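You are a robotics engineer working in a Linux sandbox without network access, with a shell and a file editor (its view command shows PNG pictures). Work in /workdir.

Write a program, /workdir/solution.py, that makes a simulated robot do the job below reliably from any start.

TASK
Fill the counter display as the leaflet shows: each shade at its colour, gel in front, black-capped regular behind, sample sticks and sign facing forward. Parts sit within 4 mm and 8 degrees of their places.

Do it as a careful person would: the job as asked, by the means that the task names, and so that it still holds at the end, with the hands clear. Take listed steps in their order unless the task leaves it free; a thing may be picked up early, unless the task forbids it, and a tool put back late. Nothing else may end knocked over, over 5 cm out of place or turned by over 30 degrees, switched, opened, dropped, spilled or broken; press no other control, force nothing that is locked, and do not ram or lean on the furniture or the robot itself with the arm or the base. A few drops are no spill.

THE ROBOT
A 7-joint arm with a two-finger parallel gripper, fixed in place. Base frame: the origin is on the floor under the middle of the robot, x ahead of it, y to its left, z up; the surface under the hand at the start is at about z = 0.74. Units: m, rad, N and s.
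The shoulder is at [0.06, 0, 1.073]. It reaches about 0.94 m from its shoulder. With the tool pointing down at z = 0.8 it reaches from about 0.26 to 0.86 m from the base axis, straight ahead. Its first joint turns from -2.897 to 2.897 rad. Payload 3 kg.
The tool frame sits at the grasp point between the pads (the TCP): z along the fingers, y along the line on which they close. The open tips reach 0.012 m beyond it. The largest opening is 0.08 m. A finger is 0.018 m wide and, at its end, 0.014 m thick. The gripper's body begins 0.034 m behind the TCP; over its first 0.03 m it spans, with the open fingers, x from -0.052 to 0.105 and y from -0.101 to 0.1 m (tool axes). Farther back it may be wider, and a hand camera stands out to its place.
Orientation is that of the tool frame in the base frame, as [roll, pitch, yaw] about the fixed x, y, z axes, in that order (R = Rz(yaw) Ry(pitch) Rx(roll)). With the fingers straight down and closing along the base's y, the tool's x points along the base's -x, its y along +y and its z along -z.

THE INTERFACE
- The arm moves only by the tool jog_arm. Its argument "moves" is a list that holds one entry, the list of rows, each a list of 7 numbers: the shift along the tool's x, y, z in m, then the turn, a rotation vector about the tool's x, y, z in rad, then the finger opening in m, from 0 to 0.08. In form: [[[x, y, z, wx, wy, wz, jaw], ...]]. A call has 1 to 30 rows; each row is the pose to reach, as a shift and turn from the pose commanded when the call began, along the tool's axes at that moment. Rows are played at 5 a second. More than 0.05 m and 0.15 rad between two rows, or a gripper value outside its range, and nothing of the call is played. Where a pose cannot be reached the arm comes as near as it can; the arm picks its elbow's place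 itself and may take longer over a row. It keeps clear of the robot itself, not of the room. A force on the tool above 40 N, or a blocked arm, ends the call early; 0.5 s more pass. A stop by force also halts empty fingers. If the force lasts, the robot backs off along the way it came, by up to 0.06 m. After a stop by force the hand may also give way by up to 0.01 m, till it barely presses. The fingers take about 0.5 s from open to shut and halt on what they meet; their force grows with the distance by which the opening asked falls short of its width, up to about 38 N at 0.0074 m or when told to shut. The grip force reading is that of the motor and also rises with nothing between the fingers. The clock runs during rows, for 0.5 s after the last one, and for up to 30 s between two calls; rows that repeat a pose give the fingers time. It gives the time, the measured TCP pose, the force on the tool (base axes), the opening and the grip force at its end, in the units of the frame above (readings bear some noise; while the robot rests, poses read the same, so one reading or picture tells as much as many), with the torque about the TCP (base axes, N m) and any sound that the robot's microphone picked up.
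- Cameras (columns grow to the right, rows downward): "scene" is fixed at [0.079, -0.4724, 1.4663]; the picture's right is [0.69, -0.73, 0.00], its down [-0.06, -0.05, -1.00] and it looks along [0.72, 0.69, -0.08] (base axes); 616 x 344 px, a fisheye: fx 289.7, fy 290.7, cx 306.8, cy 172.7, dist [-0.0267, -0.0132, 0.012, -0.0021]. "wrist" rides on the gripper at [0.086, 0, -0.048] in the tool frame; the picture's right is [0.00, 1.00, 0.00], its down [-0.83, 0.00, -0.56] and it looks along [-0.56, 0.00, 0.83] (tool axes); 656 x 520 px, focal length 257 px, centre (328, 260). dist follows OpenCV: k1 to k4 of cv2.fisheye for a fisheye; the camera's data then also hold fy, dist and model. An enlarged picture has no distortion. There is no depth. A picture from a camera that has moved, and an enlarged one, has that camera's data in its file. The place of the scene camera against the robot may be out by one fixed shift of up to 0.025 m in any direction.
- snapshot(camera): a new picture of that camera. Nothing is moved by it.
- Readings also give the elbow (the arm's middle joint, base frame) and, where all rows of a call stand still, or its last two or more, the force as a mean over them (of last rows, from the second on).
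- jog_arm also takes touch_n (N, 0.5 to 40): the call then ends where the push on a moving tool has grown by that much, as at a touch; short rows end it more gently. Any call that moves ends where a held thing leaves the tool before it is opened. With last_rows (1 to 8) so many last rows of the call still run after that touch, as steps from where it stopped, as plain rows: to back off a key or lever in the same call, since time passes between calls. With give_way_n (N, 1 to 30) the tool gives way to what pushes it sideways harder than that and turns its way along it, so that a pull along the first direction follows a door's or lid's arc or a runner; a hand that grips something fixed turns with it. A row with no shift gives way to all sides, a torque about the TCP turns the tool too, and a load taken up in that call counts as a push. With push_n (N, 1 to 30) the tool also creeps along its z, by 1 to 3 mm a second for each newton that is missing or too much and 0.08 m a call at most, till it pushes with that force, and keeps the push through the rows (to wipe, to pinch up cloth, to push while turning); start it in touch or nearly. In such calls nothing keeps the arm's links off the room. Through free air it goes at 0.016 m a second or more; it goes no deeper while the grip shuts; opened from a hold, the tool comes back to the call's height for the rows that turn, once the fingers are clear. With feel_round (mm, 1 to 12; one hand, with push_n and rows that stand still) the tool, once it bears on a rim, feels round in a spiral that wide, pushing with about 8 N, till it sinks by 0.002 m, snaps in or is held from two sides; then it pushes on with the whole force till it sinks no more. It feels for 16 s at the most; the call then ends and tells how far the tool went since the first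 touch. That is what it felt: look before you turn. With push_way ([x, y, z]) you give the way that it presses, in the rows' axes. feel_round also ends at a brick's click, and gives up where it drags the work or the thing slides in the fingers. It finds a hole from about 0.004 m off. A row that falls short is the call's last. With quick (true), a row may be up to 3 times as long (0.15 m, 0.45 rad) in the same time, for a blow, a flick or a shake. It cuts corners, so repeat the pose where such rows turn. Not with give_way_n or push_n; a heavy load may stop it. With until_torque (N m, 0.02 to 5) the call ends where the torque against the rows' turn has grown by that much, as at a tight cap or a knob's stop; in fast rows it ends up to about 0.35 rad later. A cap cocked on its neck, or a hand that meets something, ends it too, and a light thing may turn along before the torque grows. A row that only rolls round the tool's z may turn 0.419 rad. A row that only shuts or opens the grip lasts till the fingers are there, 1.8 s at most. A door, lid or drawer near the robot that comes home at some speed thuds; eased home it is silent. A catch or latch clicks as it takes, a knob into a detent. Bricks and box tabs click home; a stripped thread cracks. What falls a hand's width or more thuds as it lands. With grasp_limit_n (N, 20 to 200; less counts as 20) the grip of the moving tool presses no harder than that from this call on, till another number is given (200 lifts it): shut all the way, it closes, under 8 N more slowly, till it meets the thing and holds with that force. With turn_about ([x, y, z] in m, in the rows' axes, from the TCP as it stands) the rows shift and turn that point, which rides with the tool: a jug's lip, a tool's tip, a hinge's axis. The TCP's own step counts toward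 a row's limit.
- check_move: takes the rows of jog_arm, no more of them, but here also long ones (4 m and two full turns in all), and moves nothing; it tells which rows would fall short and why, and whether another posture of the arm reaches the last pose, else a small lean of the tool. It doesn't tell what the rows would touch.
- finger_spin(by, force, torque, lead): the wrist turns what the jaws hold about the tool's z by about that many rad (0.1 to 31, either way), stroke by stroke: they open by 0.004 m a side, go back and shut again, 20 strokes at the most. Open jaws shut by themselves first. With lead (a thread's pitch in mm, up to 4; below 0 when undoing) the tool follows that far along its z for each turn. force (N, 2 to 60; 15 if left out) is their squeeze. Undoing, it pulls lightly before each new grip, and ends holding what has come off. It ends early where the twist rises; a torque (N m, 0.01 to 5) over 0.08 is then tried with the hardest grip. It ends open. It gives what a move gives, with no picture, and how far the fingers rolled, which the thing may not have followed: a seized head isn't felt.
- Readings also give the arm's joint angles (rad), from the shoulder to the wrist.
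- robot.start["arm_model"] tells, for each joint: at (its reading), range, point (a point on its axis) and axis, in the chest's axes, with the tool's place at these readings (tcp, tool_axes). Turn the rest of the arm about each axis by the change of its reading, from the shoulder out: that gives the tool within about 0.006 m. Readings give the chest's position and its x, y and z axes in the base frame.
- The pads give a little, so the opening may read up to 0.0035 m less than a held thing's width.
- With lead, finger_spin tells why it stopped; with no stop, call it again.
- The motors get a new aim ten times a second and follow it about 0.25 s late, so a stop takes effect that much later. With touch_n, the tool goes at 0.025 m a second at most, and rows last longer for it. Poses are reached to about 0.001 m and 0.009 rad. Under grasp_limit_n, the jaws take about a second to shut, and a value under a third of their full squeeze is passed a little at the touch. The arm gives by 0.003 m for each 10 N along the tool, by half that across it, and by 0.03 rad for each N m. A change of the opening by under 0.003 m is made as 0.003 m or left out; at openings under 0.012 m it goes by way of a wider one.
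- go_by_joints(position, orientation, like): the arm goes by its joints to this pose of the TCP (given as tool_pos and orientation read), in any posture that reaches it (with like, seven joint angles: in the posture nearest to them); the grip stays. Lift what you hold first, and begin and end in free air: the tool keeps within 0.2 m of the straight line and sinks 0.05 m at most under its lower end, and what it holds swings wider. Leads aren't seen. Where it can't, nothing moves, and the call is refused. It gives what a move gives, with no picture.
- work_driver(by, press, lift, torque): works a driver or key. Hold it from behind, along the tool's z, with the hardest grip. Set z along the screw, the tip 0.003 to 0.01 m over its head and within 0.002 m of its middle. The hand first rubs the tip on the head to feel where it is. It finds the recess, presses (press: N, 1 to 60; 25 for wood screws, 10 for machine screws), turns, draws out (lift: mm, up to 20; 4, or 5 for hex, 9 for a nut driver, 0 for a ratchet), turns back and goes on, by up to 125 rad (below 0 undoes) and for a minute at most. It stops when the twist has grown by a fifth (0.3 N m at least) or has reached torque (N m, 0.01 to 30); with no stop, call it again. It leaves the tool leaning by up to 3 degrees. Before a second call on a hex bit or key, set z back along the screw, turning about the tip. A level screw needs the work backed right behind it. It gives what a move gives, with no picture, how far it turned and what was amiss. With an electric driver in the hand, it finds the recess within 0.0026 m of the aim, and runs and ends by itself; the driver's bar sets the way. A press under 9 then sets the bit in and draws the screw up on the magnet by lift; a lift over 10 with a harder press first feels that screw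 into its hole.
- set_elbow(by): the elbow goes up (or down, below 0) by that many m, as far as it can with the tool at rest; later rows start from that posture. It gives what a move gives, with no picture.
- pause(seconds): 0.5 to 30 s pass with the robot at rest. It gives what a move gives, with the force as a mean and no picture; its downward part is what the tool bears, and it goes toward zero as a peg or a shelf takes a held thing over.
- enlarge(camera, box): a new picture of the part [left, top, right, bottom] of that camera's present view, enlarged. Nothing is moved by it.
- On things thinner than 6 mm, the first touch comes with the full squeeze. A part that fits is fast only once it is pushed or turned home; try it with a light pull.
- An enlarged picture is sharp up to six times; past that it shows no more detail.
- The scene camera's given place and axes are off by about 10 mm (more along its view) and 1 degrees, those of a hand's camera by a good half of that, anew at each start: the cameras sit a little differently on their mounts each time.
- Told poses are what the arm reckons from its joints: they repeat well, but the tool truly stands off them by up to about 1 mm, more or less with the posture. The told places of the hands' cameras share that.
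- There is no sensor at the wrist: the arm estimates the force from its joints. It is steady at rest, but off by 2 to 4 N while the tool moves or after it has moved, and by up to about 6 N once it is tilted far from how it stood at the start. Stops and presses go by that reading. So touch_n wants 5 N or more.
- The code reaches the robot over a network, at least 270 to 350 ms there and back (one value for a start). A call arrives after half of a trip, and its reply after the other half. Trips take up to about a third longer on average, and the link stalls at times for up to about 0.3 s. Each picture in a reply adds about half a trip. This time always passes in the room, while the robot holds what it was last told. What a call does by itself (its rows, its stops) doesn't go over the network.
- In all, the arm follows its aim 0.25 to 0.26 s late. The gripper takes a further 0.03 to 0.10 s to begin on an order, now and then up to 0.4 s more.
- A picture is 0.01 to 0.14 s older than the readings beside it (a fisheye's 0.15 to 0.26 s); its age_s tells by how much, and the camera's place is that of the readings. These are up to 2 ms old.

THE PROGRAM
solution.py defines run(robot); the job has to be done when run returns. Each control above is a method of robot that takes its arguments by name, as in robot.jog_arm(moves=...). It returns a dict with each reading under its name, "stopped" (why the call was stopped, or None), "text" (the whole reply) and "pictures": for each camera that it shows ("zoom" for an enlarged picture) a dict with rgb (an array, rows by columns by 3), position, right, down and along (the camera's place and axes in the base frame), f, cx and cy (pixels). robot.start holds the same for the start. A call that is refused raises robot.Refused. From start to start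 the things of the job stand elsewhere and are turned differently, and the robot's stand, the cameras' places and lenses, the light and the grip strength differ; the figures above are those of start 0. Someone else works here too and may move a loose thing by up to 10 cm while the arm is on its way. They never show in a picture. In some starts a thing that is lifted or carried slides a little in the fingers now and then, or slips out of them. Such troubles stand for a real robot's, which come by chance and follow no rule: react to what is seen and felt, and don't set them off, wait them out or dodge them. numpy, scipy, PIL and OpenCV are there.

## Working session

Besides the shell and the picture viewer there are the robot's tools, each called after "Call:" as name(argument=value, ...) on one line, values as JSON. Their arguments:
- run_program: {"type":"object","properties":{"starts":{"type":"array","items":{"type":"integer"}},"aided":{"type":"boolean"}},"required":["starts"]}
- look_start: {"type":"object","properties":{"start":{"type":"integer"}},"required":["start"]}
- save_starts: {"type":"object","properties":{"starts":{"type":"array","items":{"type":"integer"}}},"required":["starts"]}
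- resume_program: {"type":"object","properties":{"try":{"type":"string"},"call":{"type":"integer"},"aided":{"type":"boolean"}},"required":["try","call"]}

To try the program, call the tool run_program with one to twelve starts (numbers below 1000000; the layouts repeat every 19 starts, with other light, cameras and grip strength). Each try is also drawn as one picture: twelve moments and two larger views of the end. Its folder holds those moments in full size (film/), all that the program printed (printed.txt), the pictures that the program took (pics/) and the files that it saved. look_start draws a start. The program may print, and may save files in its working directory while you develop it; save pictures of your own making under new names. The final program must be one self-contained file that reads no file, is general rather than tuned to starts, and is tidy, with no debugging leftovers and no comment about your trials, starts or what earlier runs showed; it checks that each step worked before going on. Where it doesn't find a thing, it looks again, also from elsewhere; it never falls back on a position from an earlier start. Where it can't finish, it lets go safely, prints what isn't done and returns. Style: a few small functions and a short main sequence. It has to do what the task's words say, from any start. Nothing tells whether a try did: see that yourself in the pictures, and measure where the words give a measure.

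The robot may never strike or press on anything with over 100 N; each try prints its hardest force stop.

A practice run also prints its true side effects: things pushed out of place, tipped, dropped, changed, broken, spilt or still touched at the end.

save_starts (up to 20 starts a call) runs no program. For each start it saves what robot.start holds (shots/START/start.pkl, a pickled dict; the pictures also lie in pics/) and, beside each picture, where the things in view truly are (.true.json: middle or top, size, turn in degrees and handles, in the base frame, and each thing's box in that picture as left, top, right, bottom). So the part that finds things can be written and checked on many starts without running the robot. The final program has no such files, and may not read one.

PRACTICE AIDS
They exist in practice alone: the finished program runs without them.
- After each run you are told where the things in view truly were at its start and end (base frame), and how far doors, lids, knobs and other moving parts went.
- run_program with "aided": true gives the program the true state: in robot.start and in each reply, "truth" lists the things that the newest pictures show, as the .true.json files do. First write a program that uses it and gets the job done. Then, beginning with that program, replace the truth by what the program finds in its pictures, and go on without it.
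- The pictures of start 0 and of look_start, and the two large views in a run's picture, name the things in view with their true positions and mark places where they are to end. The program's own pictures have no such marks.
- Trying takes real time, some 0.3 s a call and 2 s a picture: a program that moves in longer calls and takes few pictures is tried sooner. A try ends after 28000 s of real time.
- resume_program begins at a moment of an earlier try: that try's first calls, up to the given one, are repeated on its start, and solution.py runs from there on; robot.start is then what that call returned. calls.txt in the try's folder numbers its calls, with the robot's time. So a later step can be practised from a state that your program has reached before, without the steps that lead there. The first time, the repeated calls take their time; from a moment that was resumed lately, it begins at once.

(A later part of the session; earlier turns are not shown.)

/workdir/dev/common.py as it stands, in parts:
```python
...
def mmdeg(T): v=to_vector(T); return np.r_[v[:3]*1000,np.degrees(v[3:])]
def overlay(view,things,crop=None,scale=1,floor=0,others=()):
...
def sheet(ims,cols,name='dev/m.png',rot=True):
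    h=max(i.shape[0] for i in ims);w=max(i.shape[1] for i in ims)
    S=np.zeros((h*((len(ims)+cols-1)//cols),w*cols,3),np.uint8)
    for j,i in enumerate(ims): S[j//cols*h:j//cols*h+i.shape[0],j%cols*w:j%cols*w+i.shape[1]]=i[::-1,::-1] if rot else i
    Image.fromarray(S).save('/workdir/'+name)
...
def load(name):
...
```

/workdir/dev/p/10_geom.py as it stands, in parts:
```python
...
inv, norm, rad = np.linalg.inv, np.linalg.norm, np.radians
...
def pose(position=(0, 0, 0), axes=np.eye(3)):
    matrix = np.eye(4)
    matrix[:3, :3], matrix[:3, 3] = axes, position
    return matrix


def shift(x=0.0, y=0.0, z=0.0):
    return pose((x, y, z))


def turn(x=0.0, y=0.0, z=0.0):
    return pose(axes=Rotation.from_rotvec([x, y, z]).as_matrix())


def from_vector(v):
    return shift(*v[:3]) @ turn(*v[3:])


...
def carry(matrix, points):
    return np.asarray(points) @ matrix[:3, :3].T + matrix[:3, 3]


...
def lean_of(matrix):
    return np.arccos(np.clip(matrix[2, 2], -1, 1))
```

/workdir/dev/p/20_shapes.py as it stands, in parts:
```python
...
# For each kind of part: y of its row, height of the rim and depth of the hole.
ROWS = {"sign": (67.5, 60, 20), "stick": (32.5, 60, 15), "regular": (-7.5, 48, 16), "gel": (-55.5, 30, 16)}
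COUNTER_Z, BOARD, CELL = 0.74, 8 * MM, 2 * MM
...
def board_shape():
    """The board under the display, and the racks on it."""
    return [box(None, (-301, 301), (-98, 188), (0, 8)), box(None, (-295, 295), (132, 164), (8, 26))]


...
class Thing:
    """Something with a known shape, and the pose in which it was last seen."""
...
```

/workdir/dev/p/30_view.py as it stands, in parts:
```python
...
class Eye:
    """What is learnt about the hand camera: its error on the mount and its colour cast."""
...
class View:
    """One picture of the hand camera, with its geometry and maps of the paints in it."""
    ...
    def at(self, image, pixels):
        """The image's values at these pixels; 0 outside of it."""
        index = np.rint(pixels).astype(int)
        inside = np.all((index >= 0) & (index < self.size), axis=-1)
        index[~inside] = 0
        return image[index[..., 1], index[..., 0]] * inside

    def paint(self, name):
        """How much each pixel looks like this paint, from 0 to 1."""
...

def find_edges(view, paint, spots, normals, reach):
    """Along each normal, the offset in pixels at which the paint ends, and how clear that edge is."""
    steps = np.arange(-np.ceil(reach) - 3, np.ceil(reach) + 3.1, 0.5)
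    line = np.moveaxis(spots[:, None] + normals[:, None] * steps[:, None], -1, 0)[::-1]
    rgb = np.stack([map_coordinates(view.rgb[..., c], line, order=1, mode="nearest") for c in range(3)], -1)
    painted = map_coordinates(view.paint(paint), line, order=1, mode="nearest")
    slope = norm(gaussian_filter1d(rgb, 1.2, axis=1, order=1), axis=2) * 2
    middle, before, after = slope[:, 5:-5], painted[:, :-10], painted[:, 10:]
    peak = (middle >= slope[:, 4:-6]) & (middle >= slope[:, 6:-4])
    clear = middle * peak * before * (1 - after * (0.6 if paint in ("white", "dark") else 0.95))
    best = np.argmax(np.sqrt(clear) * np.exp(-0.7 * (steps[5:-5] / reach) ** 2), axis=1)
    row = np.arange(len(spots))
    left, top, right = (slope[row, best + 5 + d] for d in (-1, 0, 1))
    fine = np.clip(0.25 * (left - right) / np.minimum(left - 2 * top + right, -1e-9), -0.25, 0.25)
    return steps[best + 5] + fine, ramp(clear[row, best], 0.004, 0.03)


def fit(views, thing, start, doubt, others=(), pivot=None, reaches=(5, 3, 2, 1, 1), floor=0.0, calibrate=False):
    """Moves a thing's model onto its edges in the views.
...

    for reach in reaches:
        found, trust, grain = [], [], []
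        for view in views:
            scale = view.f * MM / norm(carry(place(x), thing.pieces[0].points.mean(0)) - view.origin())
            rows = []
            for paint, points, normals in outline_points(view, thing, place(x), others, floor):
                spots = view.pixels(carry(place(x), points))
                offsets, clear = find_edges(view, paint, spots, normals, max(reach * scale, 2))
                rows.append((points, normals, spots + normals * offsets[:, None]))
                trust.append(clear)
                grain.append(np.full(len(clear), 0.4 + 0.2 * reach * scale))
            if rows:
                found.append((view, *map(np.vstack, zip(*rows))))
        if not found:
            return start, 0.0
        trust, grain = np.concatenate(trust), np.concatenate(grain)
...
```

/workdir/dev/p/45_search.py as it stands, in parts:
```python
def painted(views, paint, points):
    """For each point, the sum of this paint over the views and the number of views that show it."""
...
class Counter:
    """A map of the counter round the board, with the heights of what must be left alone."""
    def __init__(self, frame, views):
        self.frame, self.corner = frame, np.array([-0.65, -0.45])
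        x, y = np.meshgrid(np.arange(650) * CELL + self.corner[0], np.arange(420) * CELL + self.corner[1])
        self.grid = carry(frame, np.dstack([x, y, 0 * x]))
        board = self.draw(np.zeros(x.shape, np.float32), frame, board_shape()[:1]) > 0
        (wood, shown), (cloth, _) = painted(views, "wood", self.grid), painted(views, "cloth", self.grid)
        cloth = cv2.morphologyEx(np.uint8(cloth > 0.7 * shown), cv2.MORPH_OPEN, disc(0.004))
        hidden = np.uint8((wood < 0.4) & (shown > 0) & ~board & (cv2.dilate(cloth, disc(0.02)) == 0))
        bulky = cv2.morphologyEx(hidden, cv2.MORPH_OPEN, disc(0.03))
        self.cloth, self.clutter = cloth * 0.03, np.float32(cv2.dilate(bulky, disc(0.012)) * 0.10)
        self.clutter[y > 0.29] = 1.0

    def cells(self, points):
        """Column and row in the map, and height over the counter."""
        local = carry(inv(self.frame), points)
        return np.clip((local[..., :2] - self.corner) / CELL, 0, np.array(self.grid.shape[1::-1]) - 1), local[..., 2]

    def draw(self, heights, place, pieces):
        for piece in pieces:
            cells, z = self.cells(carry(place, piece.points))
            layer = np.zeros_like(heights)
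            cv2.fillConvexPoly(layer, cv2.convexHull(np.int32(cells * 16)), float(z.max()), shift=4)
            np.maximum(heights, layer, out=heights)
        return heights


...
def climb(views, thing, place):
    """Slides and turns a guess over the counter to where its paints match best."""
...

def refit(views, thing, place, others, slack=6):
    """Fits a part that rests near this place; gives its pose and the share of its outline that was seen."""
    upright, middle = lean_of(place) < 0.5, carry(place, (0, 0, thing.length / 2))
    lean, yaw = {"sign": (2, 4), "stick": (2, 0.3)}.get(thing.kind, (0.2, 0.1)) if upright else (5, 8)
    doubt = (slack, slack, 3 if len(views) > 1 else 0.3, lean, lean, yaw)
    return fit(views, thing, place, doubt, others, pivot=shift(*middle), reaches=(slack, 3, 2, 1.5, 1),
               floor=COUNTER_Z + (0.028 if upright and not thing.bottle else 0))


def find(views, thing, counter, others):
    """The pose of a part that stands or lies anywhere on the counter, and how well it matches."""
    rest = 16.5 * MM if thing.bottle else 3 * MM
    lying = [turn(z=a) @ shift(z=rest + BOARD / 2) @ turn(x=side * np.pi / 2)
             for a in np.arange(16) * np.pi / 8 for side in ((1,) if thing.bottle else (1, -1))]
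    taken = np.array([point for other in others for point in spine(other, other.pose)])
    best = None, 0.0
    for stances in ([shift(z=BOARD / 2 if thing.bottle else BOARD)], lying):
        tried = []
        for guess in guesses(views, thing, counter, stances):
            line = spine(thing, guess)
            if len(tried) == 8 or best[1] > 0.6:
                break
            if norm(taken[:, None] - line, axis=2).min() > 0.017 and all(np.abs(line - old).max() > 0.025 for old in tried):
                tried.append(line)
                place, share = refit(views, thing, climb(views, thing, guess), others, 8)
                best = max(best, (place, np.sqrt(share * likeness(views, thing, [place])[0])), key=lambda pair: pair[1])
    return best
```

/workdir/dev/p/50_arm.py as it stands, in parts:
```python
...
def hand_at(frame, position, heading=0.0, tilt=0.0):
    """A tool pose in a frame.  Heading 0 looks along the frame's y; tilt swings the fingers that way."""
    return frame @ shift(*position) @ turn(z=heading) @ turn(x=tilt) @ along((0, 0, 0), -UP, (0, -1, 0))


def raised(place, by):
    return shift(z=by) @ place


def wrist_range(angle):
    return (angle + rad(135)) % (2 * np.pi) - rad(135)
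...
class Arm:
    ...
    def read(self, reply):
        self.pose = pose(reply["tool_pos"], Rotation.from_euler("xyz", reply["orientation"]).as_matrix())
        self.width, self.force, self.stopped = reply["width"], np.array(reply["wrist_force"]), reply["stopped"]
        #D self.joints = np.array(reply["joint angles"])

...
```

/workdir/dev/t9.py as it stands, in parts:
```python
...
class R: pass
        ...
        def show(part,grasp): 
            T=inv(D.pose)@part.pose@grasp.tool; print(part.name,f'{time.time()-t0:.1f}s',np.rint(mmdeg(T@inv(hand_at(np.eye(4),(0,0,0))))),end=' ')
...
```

```bash
cd /workdir; cut -c1-190 runs/009_start15/log.txt | grep -v found | head -120
```

```text
[8] display [ 625.84 -137.59  740.14    0.16    0.06  -90.63] 0.98 eye [-0.24  0.44 -0.    0.13 -0.75  1.18]
[18]  plan sign 6 0.00 take [ 63.53 159.92 131.34   0.17   0.06  91.92] leave [ 60.05  67.48 166.     0.     0.    90.  ]
[21]   look sign 0.31 [-0.14  0.97  0.    0.65 -0.01  0.24]
[21] TROUBLE the sign is not where it was
[21]  plan pink stick 5 3.07 take [229.18 144.03  97.33  15.39   0.09  -0.01] leave [-109.96   32.48  134.     15.     -0.     -0.  ]
[24]   look pink stick 0.93 [-3.01  2.82 -0.01  1.48 -0.15  0.01]
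[27]   grip 12.20 [ 0.3 -2.2 -0.9] [-0.65 -0.45 -0.09  0.25 -0.08 -0.15] [-0.58  0.96  0.12  1.28  0.07  0.64 -0.57]
[30]   held pink stick 0.95 [ 2.45  0.87 -1.28 -0.26 -1.62  0.06] display 0.97 [-0.83 -1.11 -0.4  -0.01 -0.   -0.03]
[32]   try (0, 0) hover [ 0.42 -0.53  3.85 -0.19 -0.13  0.11] end [ 0.23 -0.54 -2.45 -0.19 -0.13  0.11] short 0.55 df [ 0.   0.4 -0.3]
[33]   ! jog_arm stopped in row 17: the force on the tool changed by as much as was asked; the commanded pose now lies on the row's line, as far along as the tool got []
[33]   bottom [  0.18  -0.27 -15.46  -0.02   0.03  -0.37] [0.2 1.3 0.6]
[34]  plan orange stick 5 2.17 take [-227.24  143.69   95.57   15.64   -0.01    0.  ] leave [-66.79  31.44 133.59  14.99  -0.01  -0.03]
[37]   look orange stick 0.89 [-3.02 -2.74  0.07  1.07 -0.    0.01]
[40]   grip 12.20 [ 1.8 -2.7 -1.4] [-0.24  0.1   0.11 -0.03  0.1  -0.27] [ 0.07  0.71  0.06  1.76 -0.19  0.39  0.28]
[43]   held orange stick 0.95 [ 2.71  0.76 -2.2  -0.2  -2.38  0.05] display 0.98 [ 0.17  0.27  0.1  -0.01  0.01  0.02]
[45]   try (0, 0) hover [ 0.93 -1.2   3.73 -0.17 -0.31  0.24] end [-0.23  0.14 -2.68  0.06  0.26  0.25] short 0.32 df [-0.2 -1.3  1.6]
[46]   ! jog_arm stopped in row 17: the force on the tool changed by as much as was asked; the commanded pose now lies on the row's line, as far along as the tool got []
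[46]   bottom [  0.01   0.12 -15.28   0.12   0.26   0.31] [-0.5 -1.4  1.4]
[47]  plan yellow stick 5 0.76 take [271.58 142.99  97.97  20.2    0.15  -0.02] leave [-22.6   31.7  133.69  19.98   0.    -0.01]
[50]   look yellow stick 0.84 [-2.06  3.77 -0.01  1.56 -0.2   0.01]
[53]   grip 12.40 [ 1.1 -2.8 -2.2] [ 0.39 -0.19 -0.09  0.22  0.05  0.06] [-0.64  1.02  0.14  1.21  0.14  0.6  -0.68]
[56]   held yellow stick 0.95 [ 2.54  0.88 -0.94 -0.36 -3.08  0.12] display 0.99 [-0.17  0.7   0.33 -0.    0.03 -0.03]
[58]   try (0, 0) hover [ 0.63  0.02  3.99  0.17 -0.17  0.07] end [ 0.75 -0.06 -2.7   0.06 -0.17  0.07] short 0.29 df [-0.5 -1.1 -0.9]
[59]   ! jog_arm stopped in row 18: the force on the tool changed by as much as was asked; the commanded pose now lies on the row's line, as far along as the tool got []
[59]   bottom [  0.69   0.01 -15.61   0.17  -0.17   0.07] [ 2.4 -0.8 -1.7]
[60]  plan green stick 4 0.70 take [-183.67  143.41   95.65   19.91    0.14   -0.02] leave [ 21.33  32.39 134.    19.97   0.03  -0.05]
[63]   look green stick 0.82 [-3.45 -1.15  0.01  1.88 -0.17  0.01]
[66]   grip 12.20 [ 4.1 -5.4 -1.8] [-0.19 -0.22  0.29  0.22 -0.15 -0.26] [ 0.07  0.69 -0.01  1.85 -0.12  0.22  0.18]
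[69]   held green stick 0.90 [ 1.83  0.73 -2.19 -0.23 -1.24  0.08] display 0.98 [-0.16  0.7   0.07 -0.01  0.01  0.03]
[71]   try (0, 0) hover [ 0.35 -0.44  4.    0.12 -0.25  0.15] end [ 0.55  0.06  0.3   0.12 -0.25  0.04] short 3.30 df [-1.9  1.   7.4]
[74]   try (0, 0.35) hover [-0.32  0.14  3.91  0.01  0.25  0.09] end [-0.06  0.61  0.2   0.12 -0.25  0.04] short 3.20 df [-1.9  0.5  5.4]
[77]   try (0, -0.35) hover [ 0.14  0.41  4.    0.12 -0.25  0.04] end [ 0.65  0.41  0.4   0.12 -0.25  0.04] short 3.40 df [-0.6  0.1  6.5]
[80]   held green stick 0.89 [ 1.56  0.3  -0.87 -0.12 -1.58  0.05] display 0.98 [ 0.15  0.13  0.12  0.   -0.01  0.01]
[82]   try (0, 0) hover [ 0.28  0.3   4.22  0.33 -0.11  0.03] end [ 0.33  0.62  0.33  0.21 -0.    0.06] short 3.33 df [-1.8  0.1  5.8]
[85]   try (0.4, 0.6) hover [ 0.2  -0.28  4.36 -0.19 -0.   -0.06] end [ 0.21  0.32  0.36 -0.19 -0.   -0.06] short 3.36 df [-0.3  0.8  6.3]
[88]   try (-0.4, -0.6) hover [-0.05  0.7   4.43  0.33  0.11 -0.02] end [-0.02  0.39 -3.47  0.33  0.11 -0.02] short -0.47 df [-0.6 -0.5  0.3]
[89]   ! jog_arm stopped in row 17: the force on the tool changed by as much as was asked; the commanded pose now lies on the row's line, as far along as the tool got []
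[89]   bottom [  0.32   0.49 -15.77   0.33   0.11  -0.02] [1.  0.3 2.6]
[90]  plan blue stick 4 0.77 take [-271.29  144.18   96.2    15.37   -0.39    0.05] leave [ 65.31  33.26 134.15  14.96   0.04  -0.  ]
[93]   look blue stick 0.55 [-2.73 -5.56  0.05  0.07  0.65 -0.  ]
[96]   grip 12.20 [ 2.9 -2.2 -1.1] [-0.46 -0.03  0.09  0.15 -0.2  -0.24] [ 0.22  0.72 -0.04  1.72 -0.07  0.43  0.26]
[100]   held blue stick 0.70 [ 0.36  0.67  0.58 -0.33  0.5   0.09] display 0.97 [ 0.33  0.28  0.02 -0.   -0.    0.01]
[102]   try (0, 0) hover [-1.16 -1.05  3.56 -0.34  0.24  0.32] end [ 0.15 -0.25 -0.84 -0.22 -0.21 -0.21] short 2.16 df [0.  0.1 3.9]
[105]   try (0, 0.35) hover [-0.02  0.25  4.36  0.01  0.01  0.31] end [-0.1   0.37 -0.84 -0.05  0.13 -0.17] short 2.16 df [-1.2 -0.8  5.4]
[108]   try (0, -0.35) hover [ 0.2  -0.32  3.86 -0.05  0.13 -0.29] end [ 0.03  0.15 -0.84  0.01  0.12  0.23] short 2.16 df [-0.7 -0.7  4.5]
[111]   held blue stick 0.73 [ 1.51  0.12 -0.81 -0.03 -2.82  0.01] display 0.98 [-0.47  0.08  0.13  0.01 -0.   -0.01]
[113]   try (0, 0) hover [ 0.08  0.61  4.17  0.07 -0.29 -0.09] end [ 0.01 -0.19 -3.33  0.01 -0.29 -0.09] short -0.33 df [ 0.5  1.2 -0.2]
[114]   ! jog_arm stopped in row 19: the force on the tool changed by as much as was asked; the commanded pose now lies on the row's line, as far along as the tool got []
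[114]   bottom [  0.36  -0.09 -16.62   0.01  -0.29  -0.09] [ 1.2  1.2 -0.1]
[115]  plan purple stick 4 0.77 take [186.43 144.58  97.46  15.44  -0.14   0.02] leave [109.16  33.6  134.29  14.97   0.04  -0.  ]
[118]   look purple stick 0.86 [-3.7   1.98  0.04  3.22  0.1   0.  ]
[121]   grip 12.20 [ 0.6 -2.8 -1.2] [-0.41 -0.44  0.41 -0.15  0.1  -0.15] [-0.42  0.88 -0.03  1.44  0.3   0.55 -0.66]
[124]   held purple stick 0.92 [ 1.83  0.86 -1.07 -0.22 -1.52  0.05] display 0.96 [ 0.19  0.56 -0.08 -0.    0.01  0.04]
[126]   try (0, 0) hover [-0.94  0.31  4.12  0.18  0.12 -0.11] end [-0.13  0.62  0.43  0.18  0.05 -0.13] short 3.43 df [-0.6  1.1  4.6]
[129]   try (0, 0.35) hover [-0.05 -0.53  4.04 -0.33 -0.   -0.14] end [-0.12  0.46  0.33  0.18  0.12  0.29] short 3.33 df [-1.6  0.5  6. ]
[132]   try (0, -0.35) hover [ 0.12  0.34  3.82  0.3  -0.17 -0.07] end [ 0.14  0.44 -2.88  0.3  -0.17 -0.07] short 0.12 df [-0.4 -1.5  0. ]
[133]   ! jog_arm stopped in row 18: the force on the tool changed by as much as was asked; the commanded pose now lies on the row's line, as far along as the tool got []
[133]   bottom [  0.38   0.33 -15.68   0.3   -0.17  -0.07] [-0.4  0.  -0.1]
[134]  plan pink regular 218 0.01 take [-203.42   65.81   79.24    6.28    6.28   89.84] leave [-110.63   -5.93  106.51    7.97    0.06    0.04]
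[137]   look pink regular 0.48 [-5.75 -3.88  0.1   0.05 -0.02  0.  ]
[140]   grip 17.80 [ 2.5 -1.7 -0.5] [-0.07  0.71  0.68  0.23 -0.19  0.2 ] [-0.18  0.63  0.28  1.9  -0.03  0.61 -1.48]
[144]   held pink regular 0.50 [ 0.86  0.59 -0.98 -0.18  2.06  0.03] display 0.98 [ 0.72 -2.62 -0.49  0.06 -0.02 -0.01]
[146]   try (0, 0) hover [ 0.04  0.1   3.54  0.03 -0.06 -0.2 ] end [-0.05  0.02 -3.27  0.03 -0.06 -0.2 ] short -0.27 df [0.  0.9 0.2]
[147]   ! jog_arm stopped in row 16: the force on the tool changed by as much as was asked; the commanded pose now lies on the row's line, as far along as the tool got []
[147]   bottom [ -0.43   0.05 -13.37   0.03  -0.06  -0.2 ] [1.2 1.8 0.4]
[148]  plan orange regular 6 3.32 take [-267.89    1.37   78.3    13.64   10.47   74.48] leave [-65.94  -8.65 105.95  15.94   2.13  14.93]
[151]   look orange regular 0.47 [-2.95 -4.42  0.09  0.    0.01  0.  ]
[154]   grip 17.80 [ 1.5 -1.9 -0.8] [-0.64  0.27  0.29  0.13  0.06  0.19] [-0.25  0.53  0.44  2.19  0.12  0.36 -1.28]
[158]   held orange regular 0.54 [ 0.97  0.63 -3.1  -0.21  1.5   0.06] display 0.98 [-0.18  0.24  0.08  0.    0.01 -0.02]
[160]   try (0, 0) hover [-0.25 -0.26  3.84 -0.23  0.13 -0.03] end [-0.4  -0.14 -3.16 -0.23  0.13 -0.03] short -0.16 df [1.3 1.2 0.4]
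[161]   ! jog_arm stopped in row 14: the force on the tool changed by as much as was asked; the commanded pose now lies on the row's line, as far along as the tool got []
[161]   bottom [ -0.42   0.64 -12.17   0.23  -0.11  -0.01] [ 0.2  0.  -0.2]
[162]  plan yellow regular 12 3.25 take [ 298.7  -180.49   77.05   16.01   -0.01    0.  ] leave [-22.11  -8.38 106.    15.95   2.14  14.91]
[165]   look yellow regular 0.75 [ 1.11 -0.01 -0.22  0.05  0.02 -0.  ]
[168]   grip 17.50 [ 0.9 -1.9 -1.3] [ 0.16 -0.18  0.49 -0.01  0.02 -0.06] [-1.29  0.52  0.4   2.22  0.12  0.27 -1.05]
[171]   held yellow regular 0.62 [ 0.67  0.72  0.34 -0.3  -0.04  0.09] display 0.98 [ 0.3   0.41  0.08 -0.01 -0.04 -0.03]
[173]   try (0, 0) hover [-0.64  0.1   4.23 -0.27 -0.    0.28] end [ 0.12 -0.25 -2.57  0.02 -0.   -0.01] short 0.43 df [ 0.4  0.5 -0.2]
[174]   ! jog_arm stopped in row 13: the force on the tool changed by as much as was asked; the commanded pose now lies on the row's line, as far along as the tool got []
[174]   bottom [  0.69  -0.51 -11.07   0.02  -0.    -0.01] [ 0.  -0.6  0.9]
[175] NO PLAN green regular
[175]  plan blue regular 107 0.01 take [206.1   66.97  81.22   7.58   3.13  44.93] leave [ 66.11  -7.96 106.06   8.02   0.01  -0.01]
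[178]   look blue regular 0.58 [-2.73  1.73  0.06 -0.    0.   -0.  ]
[181]   grip 17.80 [ 0.3 -2.1 -1.5] [-0.29  0.09  0.43  0.27 -0.34  0.1 ] [-0.87  0.88  0.43  1.51 -0.27  0.79 -1.18]
[185]   held blue regular 0.37 [-0.96  0.62  1.19 -0.32 -2.06  0.04] display 0.96 [ 0.12  1.36  0.21  0.03 -0.07  0.03]
[187]   try (0, 0) hover [-0.29  0.34  3.81  0.07  0.28 -0.07] end [-0.43 -0.36 -3.1  -0.13  0.08  0.27] short -0.10 df [-0.1  0.5  0.4]
[188]   ! jog_arm stopped in row 5: the force on the tool changed by as much as was asked; the commanded pose now lies on the row's line, as far along as the tool got []
[188]   bottom [-0.39 -0.26 -3.9  -0.21 -0.    0.27] [0.2 0.3 1.4]
[189]  plan purple regular 69 0.72 take [209.29   5.75  81.44  14.52   8.37  59.6 ] leave [110.08  -6.6  106.4   15.19   6.21  44.74]
[192]   look purple regular 0.70 [-3.72  2.03  0.1  -0.03  0.01 -0.  ]
[195]   grip 17.80 [ 2.5  0.4 -0.8] [-0.52  0.07 -0.09  0.13  0.17 -0.03] [-1.21  0.87  0.71  1.71 -0.35  0.77 -1.47]
[198]   held purple regular 0.59 [ 1.31  0.65 -0.7  -0.18  1.31  0.05] display 0.90 [ 0.15 -0.16  0.06 -0.05  0.04 -0.06]
[200]   try (0, 0) hover [ 0.08 -0.68  4.14 -0.13 -0.21 -0.06] end [-0.09 -0.43 -2.66 -0.13 -0.21 -0.06] short 0.34 df [0.7 0.2 0. ]
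[201]   ! jog_arm stopped in row 16: the force on the tool changed by as much as was asked; the commanded pose now lies on the row's line, as far along as the tool got []
[201]   bottom [ -0.07  -0.11 -12.36  -0.31   0.16  -0.07] [-0.3 -1.1  0.2]
[202]  plan pink gel 138 0.04 take [ 193.09 -207.86   71.29    6.8     5.23   74.87] leave [-109.72  -54.64   81.39    8.     -0.03   -0.03]
[205]   look pink gel 0.37 [ 4.21 -2.39 -0.06  0.03  0.02  0.  ]
[208]   grip 17.50 [ 2.6 -1.1  0.5] [-0.09  0.27  0.06 -0.1  -0.14  0.14] [-1.61  0.49  0.76  2.37 -0.44  0.53 -1.8 ]
[211]   held pink gel 0.74 [-1.25  1.03  2.86 -0.41  0.18  0.06] display 0.96 [ 0.4  -2.03 -0.62  0.03 -0.01  0.06]
[213]   try (0, 0) hover [ 0.25 -0.64  4.37 -0.1  -0.17 -0.16] end [ 0.24  0.51 -3.03 -0.1  -0.17 -0.16] short -0.03 df [-0.6  0.7 -0.2]
[214]   ! jog_arm stopped in row 12: the force on the tool changed by as much as was asked; the commanded pose now lies on the row's line, as far along as the tool got []
[214]   bottom [  0.14   0.45 -11.03  -0.1   -0.17  -0.16] [0.4 0.1 0.9]
[215]  plan orange gel 36 2.94 take [343.01  12.31  70.94   8.     0.    -0.  ] leave [-65.28 -56.8   80.75   8.03  -0.04   0.03]
[219]   look orange gel 0.55 [ 2.07  3.71 -0.12  0.04 -0.03 -0.  ]
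[222]   grip 17.80 [ 1.2 -2.2  0. ] [ 0.5  -0.05 -0.46  0.03  0.08 -0.04] [-1.03  0.98  0.43  1.36 -0.36  0.78 -0.54]
[226]   held orange gel 0.60 [-1.26  0.85  2.49 -0.21 -0.09  0.03] display 0.97 [-0.08  0.46  0.24  0.02 -0.01 -0.02]
[228]   try (0, 0) hover [-0.96 -0.34  3.91 -0.11  0.2   0.02] end [ 0.36 -0.54 -3.19 -0.11  0.2   0.02] short -0.19 df [-2.2  1.1 -1.1]
[229]   ! jog_arm stopped in row 13: the force on the tool changed by as much as was asked; the commanded pose now lies on the row's line, as far along as the tool got []
[229]   bottom [  0.62   0.66 -11.18   0.4   -0.09   0.1 ] [-3.4  0.  -1.3]
[230]  plan yellow gel 56 2.91 take [-204.54  -68.21   71.58    7.24   -4.18  -59.9 ] leave [-21.4  -56.36  80.99   8.05  -0.05   0.01]
[233]   look yellow gel 0.51 [ 3.94  3.05  0.1  -0.07  0.01  0.  ]
[236]   grip 18.10 [ 1.4 -3.  -0.5] [ 0.37 -0.2  -0.41  0.18  0.06  0.07] [-0.33  0.41  0.42  2.35 -0.7   0.45  1.75]
[239]   held yellow gel 0.64 [ 0.65  0.59 -2.77 -0.2   1.03  0.04] display 0.94 [ 0.09  0.5   0.14 -0.02 -0.03 -0.02]
[241]   try (0, 0) hover [ 0.38 -0.49  4.06 -0.37  0.06  0.25] end [ 0.2  -0.04 -2.95  0.04 -0.3   0.22] short 0.05 df [ 0.6 -1.6  0.7]
[242]   ! jog_arm stopped in row 13: the force on the tool changed by as much as was asked; the commanded pose now lies on the row's line, as far along as the tool got []
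[242]   bottom [  0.18  -0.3  -11.85  -0.02  -0.2    0.22] [ 0.9 -2.2  2.2]
[243]  plan green gel 60 2.91 take [-268.47   66.93   72.54    7.26    4.19   59.9 ] leave [ 22.62 -55.82  81.21   8.03  -0.08  -0.01]
[247]   look green gel 0.59 [-2.44 -4.31  0.15  0.04 -0.07  0.  ]
[250]   grip 18.10 [ 1.9 -0.8 -0.7] [ 0.19 -0.42  0.45 -0.14 -0.08  0.04] [-0.32  0.72  0.52  1.89 -0.41  0.55 -0.61]
[254]   held green gel 0.70 [ 1.84  1.02 -2.72 -0.47  0.86  0.07] display 0.96 [ 0.1   0.41  0.25  0.01 -0.02  0.01]
[256]   try (0, 0) hover [-0.01  0.39  4.12  0.01 -0.1   0.24] end [-0.08  0.44 -2.38  0.01 -0.1   0.24] short 0.62 df [0.5 0.1 0.4]
```

View /workdir/runs/009_start15/film.png

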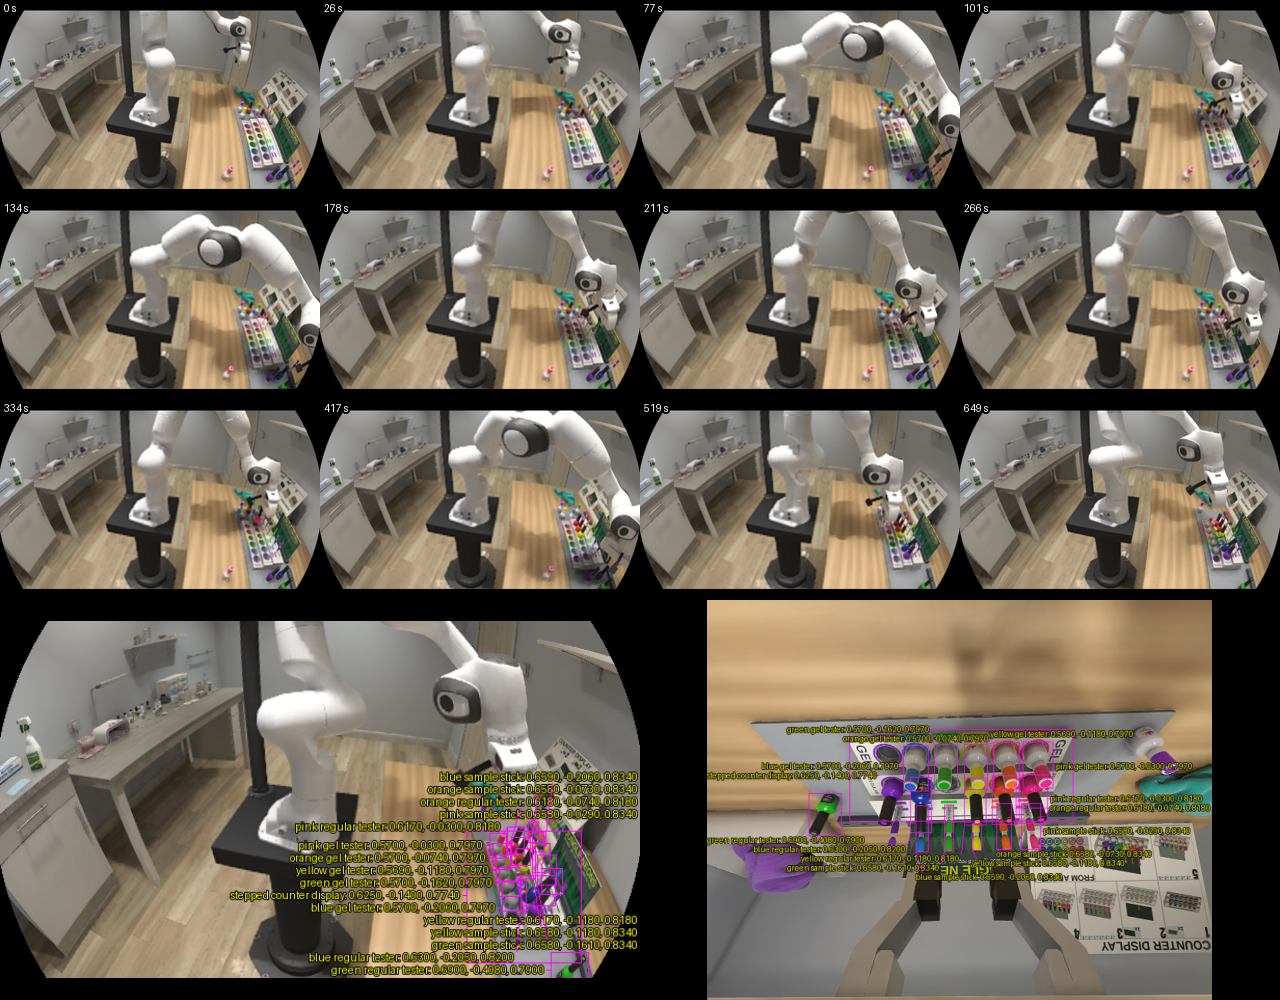

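```bash
cd /workdir; cat >> dev/common.py <<'E'
def kept(run):
    f=open(glob.glob(f'/workdir/runs/{run}*/kept.pkl')[0],'rb'); out=[]
    while True:
        try: d=pickle.load(f)
        except EOFError: return out
        out.append(d)
def unpack(d,eye=None):
    if eye is None: eye=Eye.__new__(Eye); eye.__dict__.update(d['eye'])
    V=[]
    for v in d['views']:
        T=v['told']; V.append(View(eye,dict(rgb=cv2.imdecode(v['png'],1),position=T[:3,3],right=T[:3,0],down=T[:3,1],along=T[:3,2],f=v['f'],cx=v['centre'][0]+.5,cy=v['centre'][1]+.5),v['width']))
    th=[]
    for k,s,p in d['things']: t=Thing(k,s); t.pose=p; th.append(t)
    return V,th
E
cat > dev/t10.py <<'E'
exec(open('/workdir/dev/common.py').read())
K=kept('009_start15')
V,(D,)=unpack(K[0]); eye=V[0].eye; S,_=unpack(K[1],eye); P0=D.pose
def cal(views,tag,n=1):
    D.pose=P0
    for i in range(n):
        D.pose,q=fit(views,D,D.pose,(10,10,6,0.3,0.3,2),reaches=(8,6,4,3,2,1,1),calibrate=True); print(tag,mmdeg(D.pose),round(q,2),mmdeg(eye.error))
cal(V,'cal',3); cal(V+S,'cal+sur',2)
for v in V+S:
    p,q=fit([v],D,D.pose,(3,3,3,.01,.01,1)); print(round(v.f),mmdeg(inv(D.pose)@p),round(q,2))
print([t for t in K[0]['truth'] if 'display' in t['name']])
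E
python3 dev/t10.py; grep found runs/009_start15/log.txt | cut -c1-120 | head -8; sed -n 1,22p runs/009_start15/calls.txt | tr '\n' ';'
```

```text
cal [ 625.85 -137.57  740.14    0.17    0.07  -90.64] 0.98 [-0.26  0.43 -0.    0.12 -0.75  1.19]
cal [ 625.85 -137.57  740.14    0.18    0.07  -90.64] 0.98 [-0.26  0.43 -0.    0.12 -0.75  1.19]
cal [ 625.85 -137.57  740.14    0.18    0.07  -90.64] 0.98 [-0.26  0.43 -0.    0.12 -0.75  1.19]
cal+sur [ 625.84 -137.82  740.65    0.01    0.04  -89.87] 0.87 [-1.94  1.42 -0.41  0.27 -0.29  0.55]
cal+sur [ 625.83 -137.82  740.66   -0.      0.05  -89.87] 0.87 [-1.93  1.43 -0.41  0.28 -0.29  0.55]
546 [-0.01  0.03 -0.01 -0.    0.   -0.  ] 1.0
415 [ 0.12 -0.11  0.41  0.   -0.    0.01] 0.99
415 [ 0.    0.03 -0.35  0.    0.   -0.01] 1.0
300 [ 1.07 -0.47  0.38 -0.   -0.    0.02] 0.89
257 [ 0.48 -0.01  0.02 -0.   -0.    0.01] 0.87
257 [ 0.03  0.39  0.14 -0.    0.    0.04] 0.63
257 [ 0.14 -0.02 -0.17  0.   -0.   -0.02] 0.95
257 [ 0.03  0.16  0.01 -0.    0.    0.02] 0.67
257 [ 0.14 -0.11  0.27  0.   -0.    0.04] 0.96
[{'name': 'stepped counter display', 'centre': [0.625, -0.14, 0.774], 'size': [0.316, 0.159, 0.052], 'yaw': -90.0, 'tilt': 0, 'foot_top_z': [0.748, 0.8]}]
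[18]   found sign 0.56 [  3.23 158.07   5.5    0.07   0.15   1.92]
[18]   found pink stick 0.60 [229.04 144.64   8.33   0.39   0.09   0.  ]
[18]   found orange stick 0.64 [-227.23  144.68    6.57    0.64   -0.01    0.  ]
[18]   found yellow stick 0.57 [271.35 143.3    8.97   0.2    0.15   0.  ]
[18]   found green stick 0.63 [-183.89  143.27    6.65   -0.09    0.14   -0.  ]
[18]   found blue stick 0.59 [-270.67  144.75    7.2     0.37   -0.39   -0.  ]
[18]   found purple stick 0.62 [186.65 145.26   8.46   0.44  -0.14   0.  ]
[18]   found pink regular 0.60 [-203.41   65.81    5.14    0.     -0.      0.  ]
1 3.7 s jog_arm;2 4.0 s enlarge;3 8.0 s jog_arm;4 8.3 s enlarge;5 14.7 s jog_arm;6 15.0 s enlarge;7 20.1 s jog_arm;8 20.4 s enlarge;9 23.4 s jog_arm;10 23.7 s snapshot;11 26.3 s jog_arm;12 26.7 s snapshot;13 29.1 s jog_arm;14 29.5 s snapshot;15 33.7 s jog_arm;16 34.0 s snapshot;17 36.3 s jog_arm;18 36.6 s snapshot;19 63.6 s check_move;20 70.0 s jog_arm;21 70.4 s enlarge;22 70.9 s check_move;
```

```bash
cd /workdir; cat > dev/show.py <<'E'
exec(open('/workdir/dev/common.py').read())
# show.py run cols scale call call ...
K=kept(sys.argv[1]); cols=int(sys.argv[2]); sc=float(sys.argv[3]); ims=[]
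for c in sys.argv[4:]:
    for d in K:
        if str(d['call'])==c:
            V,th=unpack(d)
            for v in V: ims.append(overlay(v,[t for t in th if t.pose is not None],scale=sc))
sheet(ims,cols)
E
python3 dev/show.py 009_start15 3 0.66 21 137 185 144 205 211
```

```text
(no output)
```

View /workdir/dev/m.png

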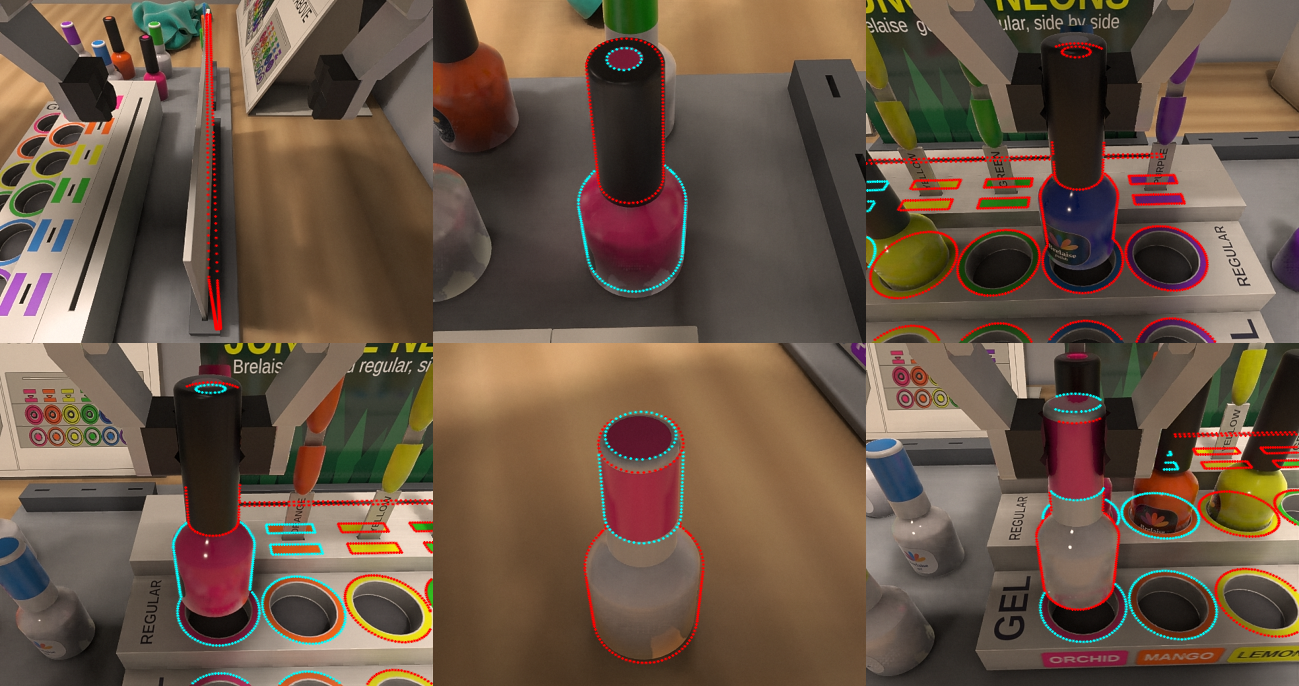

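```bash
cd /workdir; python3 - <<'E'
s=open('dev/p/20_shapes.py').read()
s=s.replace('"sign": (67.5, 60, 20), "stick": (32.5, 60, 15), "regular": (-7.5, 48, 16), "gel": (-55.5, 30, 16)','"sign": (67.5, 60, 16), "stick": (32.5, 60, 16), "regular": (-7.5, 48, 12), "gel": (-55.5, 30, 12)')
open('dev/p/20_shapes.py','w').write(s)
s=open('dev/p/30_view.py').read()
s=s.replace('def find_edges(view, paint, spots, normals, reach):','def find_edges(view, paint, spots, normals, reach, inset):')
s=s.replace('''    middle, before, after = slope[:, 5:-5], painted[:, :-10], painted[:, 10:]
''','''    middle, after = slope[:, 5:-5], painted[:, 10:]
    # Gloss pales a paint toward its edge, so paint farther in counts too.
    before = np.maximum(painted[:, :-10], 0.5 * view.at(view.paint(paint), spots - inset * normals)[:, None])
''')
s=s.replace('max(reach * scale, 2))','max(reach * scale, 2), 6 * scale)')
open('dev/p/30_view.py','w').write(s)
s=open('dev/p/45_search.py').read()
i=s.index('def refit(');j=s.index('def find(')
s=s[:i]+'''def refit(views, thing, place, counter, others):
    """Fits a part that rests near this place; gives its pose and the share of its outline that was seen."""
    standing = lean_of(place) < 0.5
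    lean, yaw = {"sign": (2, 4), "stick": (2, 0.3)}.get(thing.kind, (0.2, 0.1)) if standing else (5, 8)
    if standing:
        place = raised(place, counter.floor(place[:3, 3]) - place[2, 3])
    return fit(views, thing, place, (8, 8, 0.3 if standing else 3, lean, lean, yaw), others,
               pivot=shift(*carry(place, (0, 0, thing.length / 2))), reaches=(10, 6, 3, 2, 1.5, 1),
               floor=COUNTER_Z + (0.028 if standing and not thing.bottle else 0))


'''+s[j:]
s=s.replace('climb(views, thing, guess), others, 8)','climb(views, thing, guess), counter, others)')
s=s.replace('''        board = self.draw(np.zeros(x.shape, np.float32), frame, board_shape()[:1]) > 0
''','''        self.board = self.draw(np.zeros(x.shape, np.float32), frame, board_shape()[:1])
''').replace('& ~board &','& (self.board == 0) &')
s=s.replace('''    def draw(self''','''    def at(self, heights, points):
        columns, rows = np.rint(self.cells(points)[0]).astype(int).T
        return self.frame[2, 3] + heights[rows, columns]

    def floor(self, point):
        return self.at(self.board, point)

    def draw(self''')
open('dev/p/45_search.py','w').write(s)
s=open('dev/p/50_arm.py').read()
r='''def raised(place, by):
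    return shift(z=by) @ place


'''
s=s.replace(r,''); open('dev/p/50_arm.py','w').write(s)
s=open('dev/p/10_geom.py').read()
s=s.replace('def from_vector',r+'def from_vector'); open('dev/p/10_geom.py','w').write(s)
E
cat > dev/t10.py <<'E'
exec(open('/workdir/dev/common.py').read())
K=kept('009_start15')
V,(D,)=unpack(K[0]); eye=V[0].eye; S,th=unpack(K[1],eye); P0=D.pose
D.pose,q=fit(V+S,D,D.pose,(10,10,6,0.3,0.3,2),reaches=(8,6,4,3,2,1,1),calibrate=True)
C=Counter(D.pose,S); O=[D]; P={}
for t in th[1:]:
    t.pose,q=find(S,t,C,O); O.append(t); P[t.name]=t
ims=[]
for d in K[2:]:
    (v,),T=unpack(d,eye)[0][:1],unpack(d,eye)[1]; t=P[T[0].name]
    if d['tag']=='look':
        p,q=refit([v],t,t.pose,C,[o for o in O if o is not t]); print(d['call'],t.name,round(q,2),mmdeg(inv(D.pose)@t.pose)[:3],'->',mmdeg(inv(D.pose)@p)); t.pose=p
        if t.kind!='sign': O.remove(t)
        if d['call'] in (21,137): ims.append(overlay(v,[t],scale=.66))
    if d['tag']=='held':
        g=inv(v.tool)@T[0].pose; tilt=rad(5)*round(lean_of(g@turn(x=np.pi))/rad(5)) if t.kind=='stick' else rad(8)*round(lean_of(g@turn(x=np.pi))/rad(8))
        g0=inv(hand_at(np.eye(4),(0,0,.089 if t.kind=='stick' else t.length-.01),0,tilt))
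        t.pose,q=fit([v],t,v.tool@g0,(3,.5,3,.4,4,.4),pivot=v.tool); pd,qd=fit([v],D,D.pose,(1.5,1.5,.7,.2,.2,.4),[t],reaches=(3,2,1,1))
        print('      held',round(q,2),mmdeg(inv(v.tool)@t.pose@inv(g0)),round(qd,2),mmdeg(inv(D.pose)@pd)[:3])
        if d['call'] in (185,144,100,43): ims.append(overlay(v,[t],scale=.66))
sheet(ims,3)
E
python3 dev/t10.py
```

```text
21 sign 0.89 [  0.11 153.9    7.99] -> [  0.13 152.41   8.04   0.19  -0.14  -0.02]
24 pink stick 0.95 [228.07 143.67   8.19] -> [228.65 144.42   8.22   1.77  -0.12   0.01]
      held 0.96 [ 2.06  0.41 -1.98 -0.06 -1.52  0.01] 0.97 [0.41 0.21 0.13]
37 orange stick 0.93 [-227.89  144.18    7.91] -> [-227.59  144.66    7.97    1.82   -0.05    0.  ]
      held 0.94 [ 2.36  0.34 -2.92  0.   -2.31 -0.01] 0.96 [ 0.59 -0.12  0.18]
50 yellow stick 0.91 [271.22 143.38   8.22] -> [271.96 144.55   8.26   2.21  -0.14   0.01]
      held 0.95 [ 2.52  0.42 -1.82 -0.14  1.75  0.03] 0.94 [ 0.61 -0.09  0.44]
63 green stick 0.88 [-184.82  144.07    7.92] -> [-184.56  144.82    7.98    2.51   -0.14    0.  ]
      held 0.92 [ 1.54  0.31 -2.92  0.02 -1.19 -0.01] 0.9 [0.48 0.06 0.31]
      held 0.87 [ 2.79  0.44 -3.54 -0.19  2.45  0.05] 0.9 [0.6  0.18 0.44]
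93 blue stick 0.84 [-270.88  144.09    7.88] -> [-270.69  143.87    7.94    2.19    0.02   -0.  ]
      held 0.83 [ 1.67  0.3  -0.91 -0.08 -1.71  0.02] 0.89 [ 0.74 -0.05  0.3 ]
      held 0.82 [ 1.92  0.29 -1.11 -0.15 -2.47  0.04] 0.89 [0.29 0.02 0.43]
118 purple stick 0.92 [185.19 144.19   8.16] -> [185.57 145.02   8.25   3.54  -0.11   0.01]
      held 0.93 [ 1.72  0.48 -1.89 -0.   -1.59 -0.01] 0.84 [0.44 0.04 0.18]
137 pink regular 0.97 [-205.02   65.98    7.92] -> [-205.43   65.54    8.16    0.08   -0.11    0.  ]
      held 0.74 [ 2.26  0.39 -3.32  0.01  1.2  -0.  ] 0.89 [0.39 0.48 0.15]
151 orange regular 0.85 [-268.09    0.67    7.84] -> [-268.85    0.99    8.07    0.11   -0.06   -0.  ]
      held 0.7 [ 0.86  0.27 -3.96  0.06  1.4  -0.02] 0.85 [0.34 0.25 0.36]
165 yellow regular 0.98 [ 297.93 -183.4     0.1 ] -> [ 298.18 -183.34    0.32   -0.09   -0.07    0.  ]
      held 0.75 [ 0.31  0.33 -0.31 -0.03 -0.02  0.01] 0.78 [0.65 0.06 0.28]
178 blue regular 0.84 [205.44  66.08   8.17] -> [205.05  65.85   8.31  -0.02  -0.09  -0.  ]
      held 0.6 [-0.23  0.46 -1.98 -0.07  1.38  0.01] 0.81 [0.53 0.13 0.26]
192 purple regular 0.73 [208.49   4.93   8.18] -> [206.93   4.9    8.12  -0.01  -0.01  -0.  ]
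      held 0.65 [ 0.42  0.26 -0.93 -0.08  1.82  0.02] 0.68 [ 0.73 -0.06  0.01]
205 pink gel 0.9 [ 191.68 -211.08    0.03] -> [ 191.47 -211.85    0.08    0.03   -0.07    0.  ]
      held 0.84 [-1.67  0.62  2.2  -0.25  0.35  0.04] 0.66 [ 0.41  0.32 -0.15]
219 orange gel 0.92 [346.34  13.84   0.24] -> [345.81  13.81   0.34  -0.08  -0.01  -0.  ]
      held 0.83 [-1.56  0.44  1.73 -0.07 -0.02  0.01] 0.76 [0.29 0.2  0.03]
233 yellow gel 0.91 [-205.03  -64.41    7.91] -> [-204.16  -64.03    8.04   -0.05    0.09    0.  ]
      held 0.7 [ 0.81  0.26 -3.85  0.02  0.72 -0.  ] 0.65 [0.39 0.11 0.11]
247 green gel 0.9 [-268.1    66.29    7.88] -> [-268.49   65.78    7.94   -0.03   -0.1     0.  ]
      held 0.74 [ 1.77  0.59 -3.64 -0.34  0.72  0.05] 0.62 [ 0.49 -0.05  0.3 ]
261 blue gel 0.9 [-204.8     0.9     7.93] -> [-204.31    0.82    8.05   -0.05    0.12    0.  ]
      held 0.72 [ 1.99  0.23 -4.47  0.    1.43  0.  ] 0.59 [0.72 0.2  0.28]
276 purple gel 0.91 [-268.14  -63.92    7.86] -> [-267.97  -64.51    7.97    0.06   -0.09   -0.  ]Traceback (most recent call last):
  File "/workdir/dev/t10.py", line 10, in <module>
    (v,),T=unpack(d,eye)[0][:1],unpack(d,eye)[1]; t=P[T[0].name]
                                                    ~^^^^^^^^^^^
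KeyError: 'display'
```

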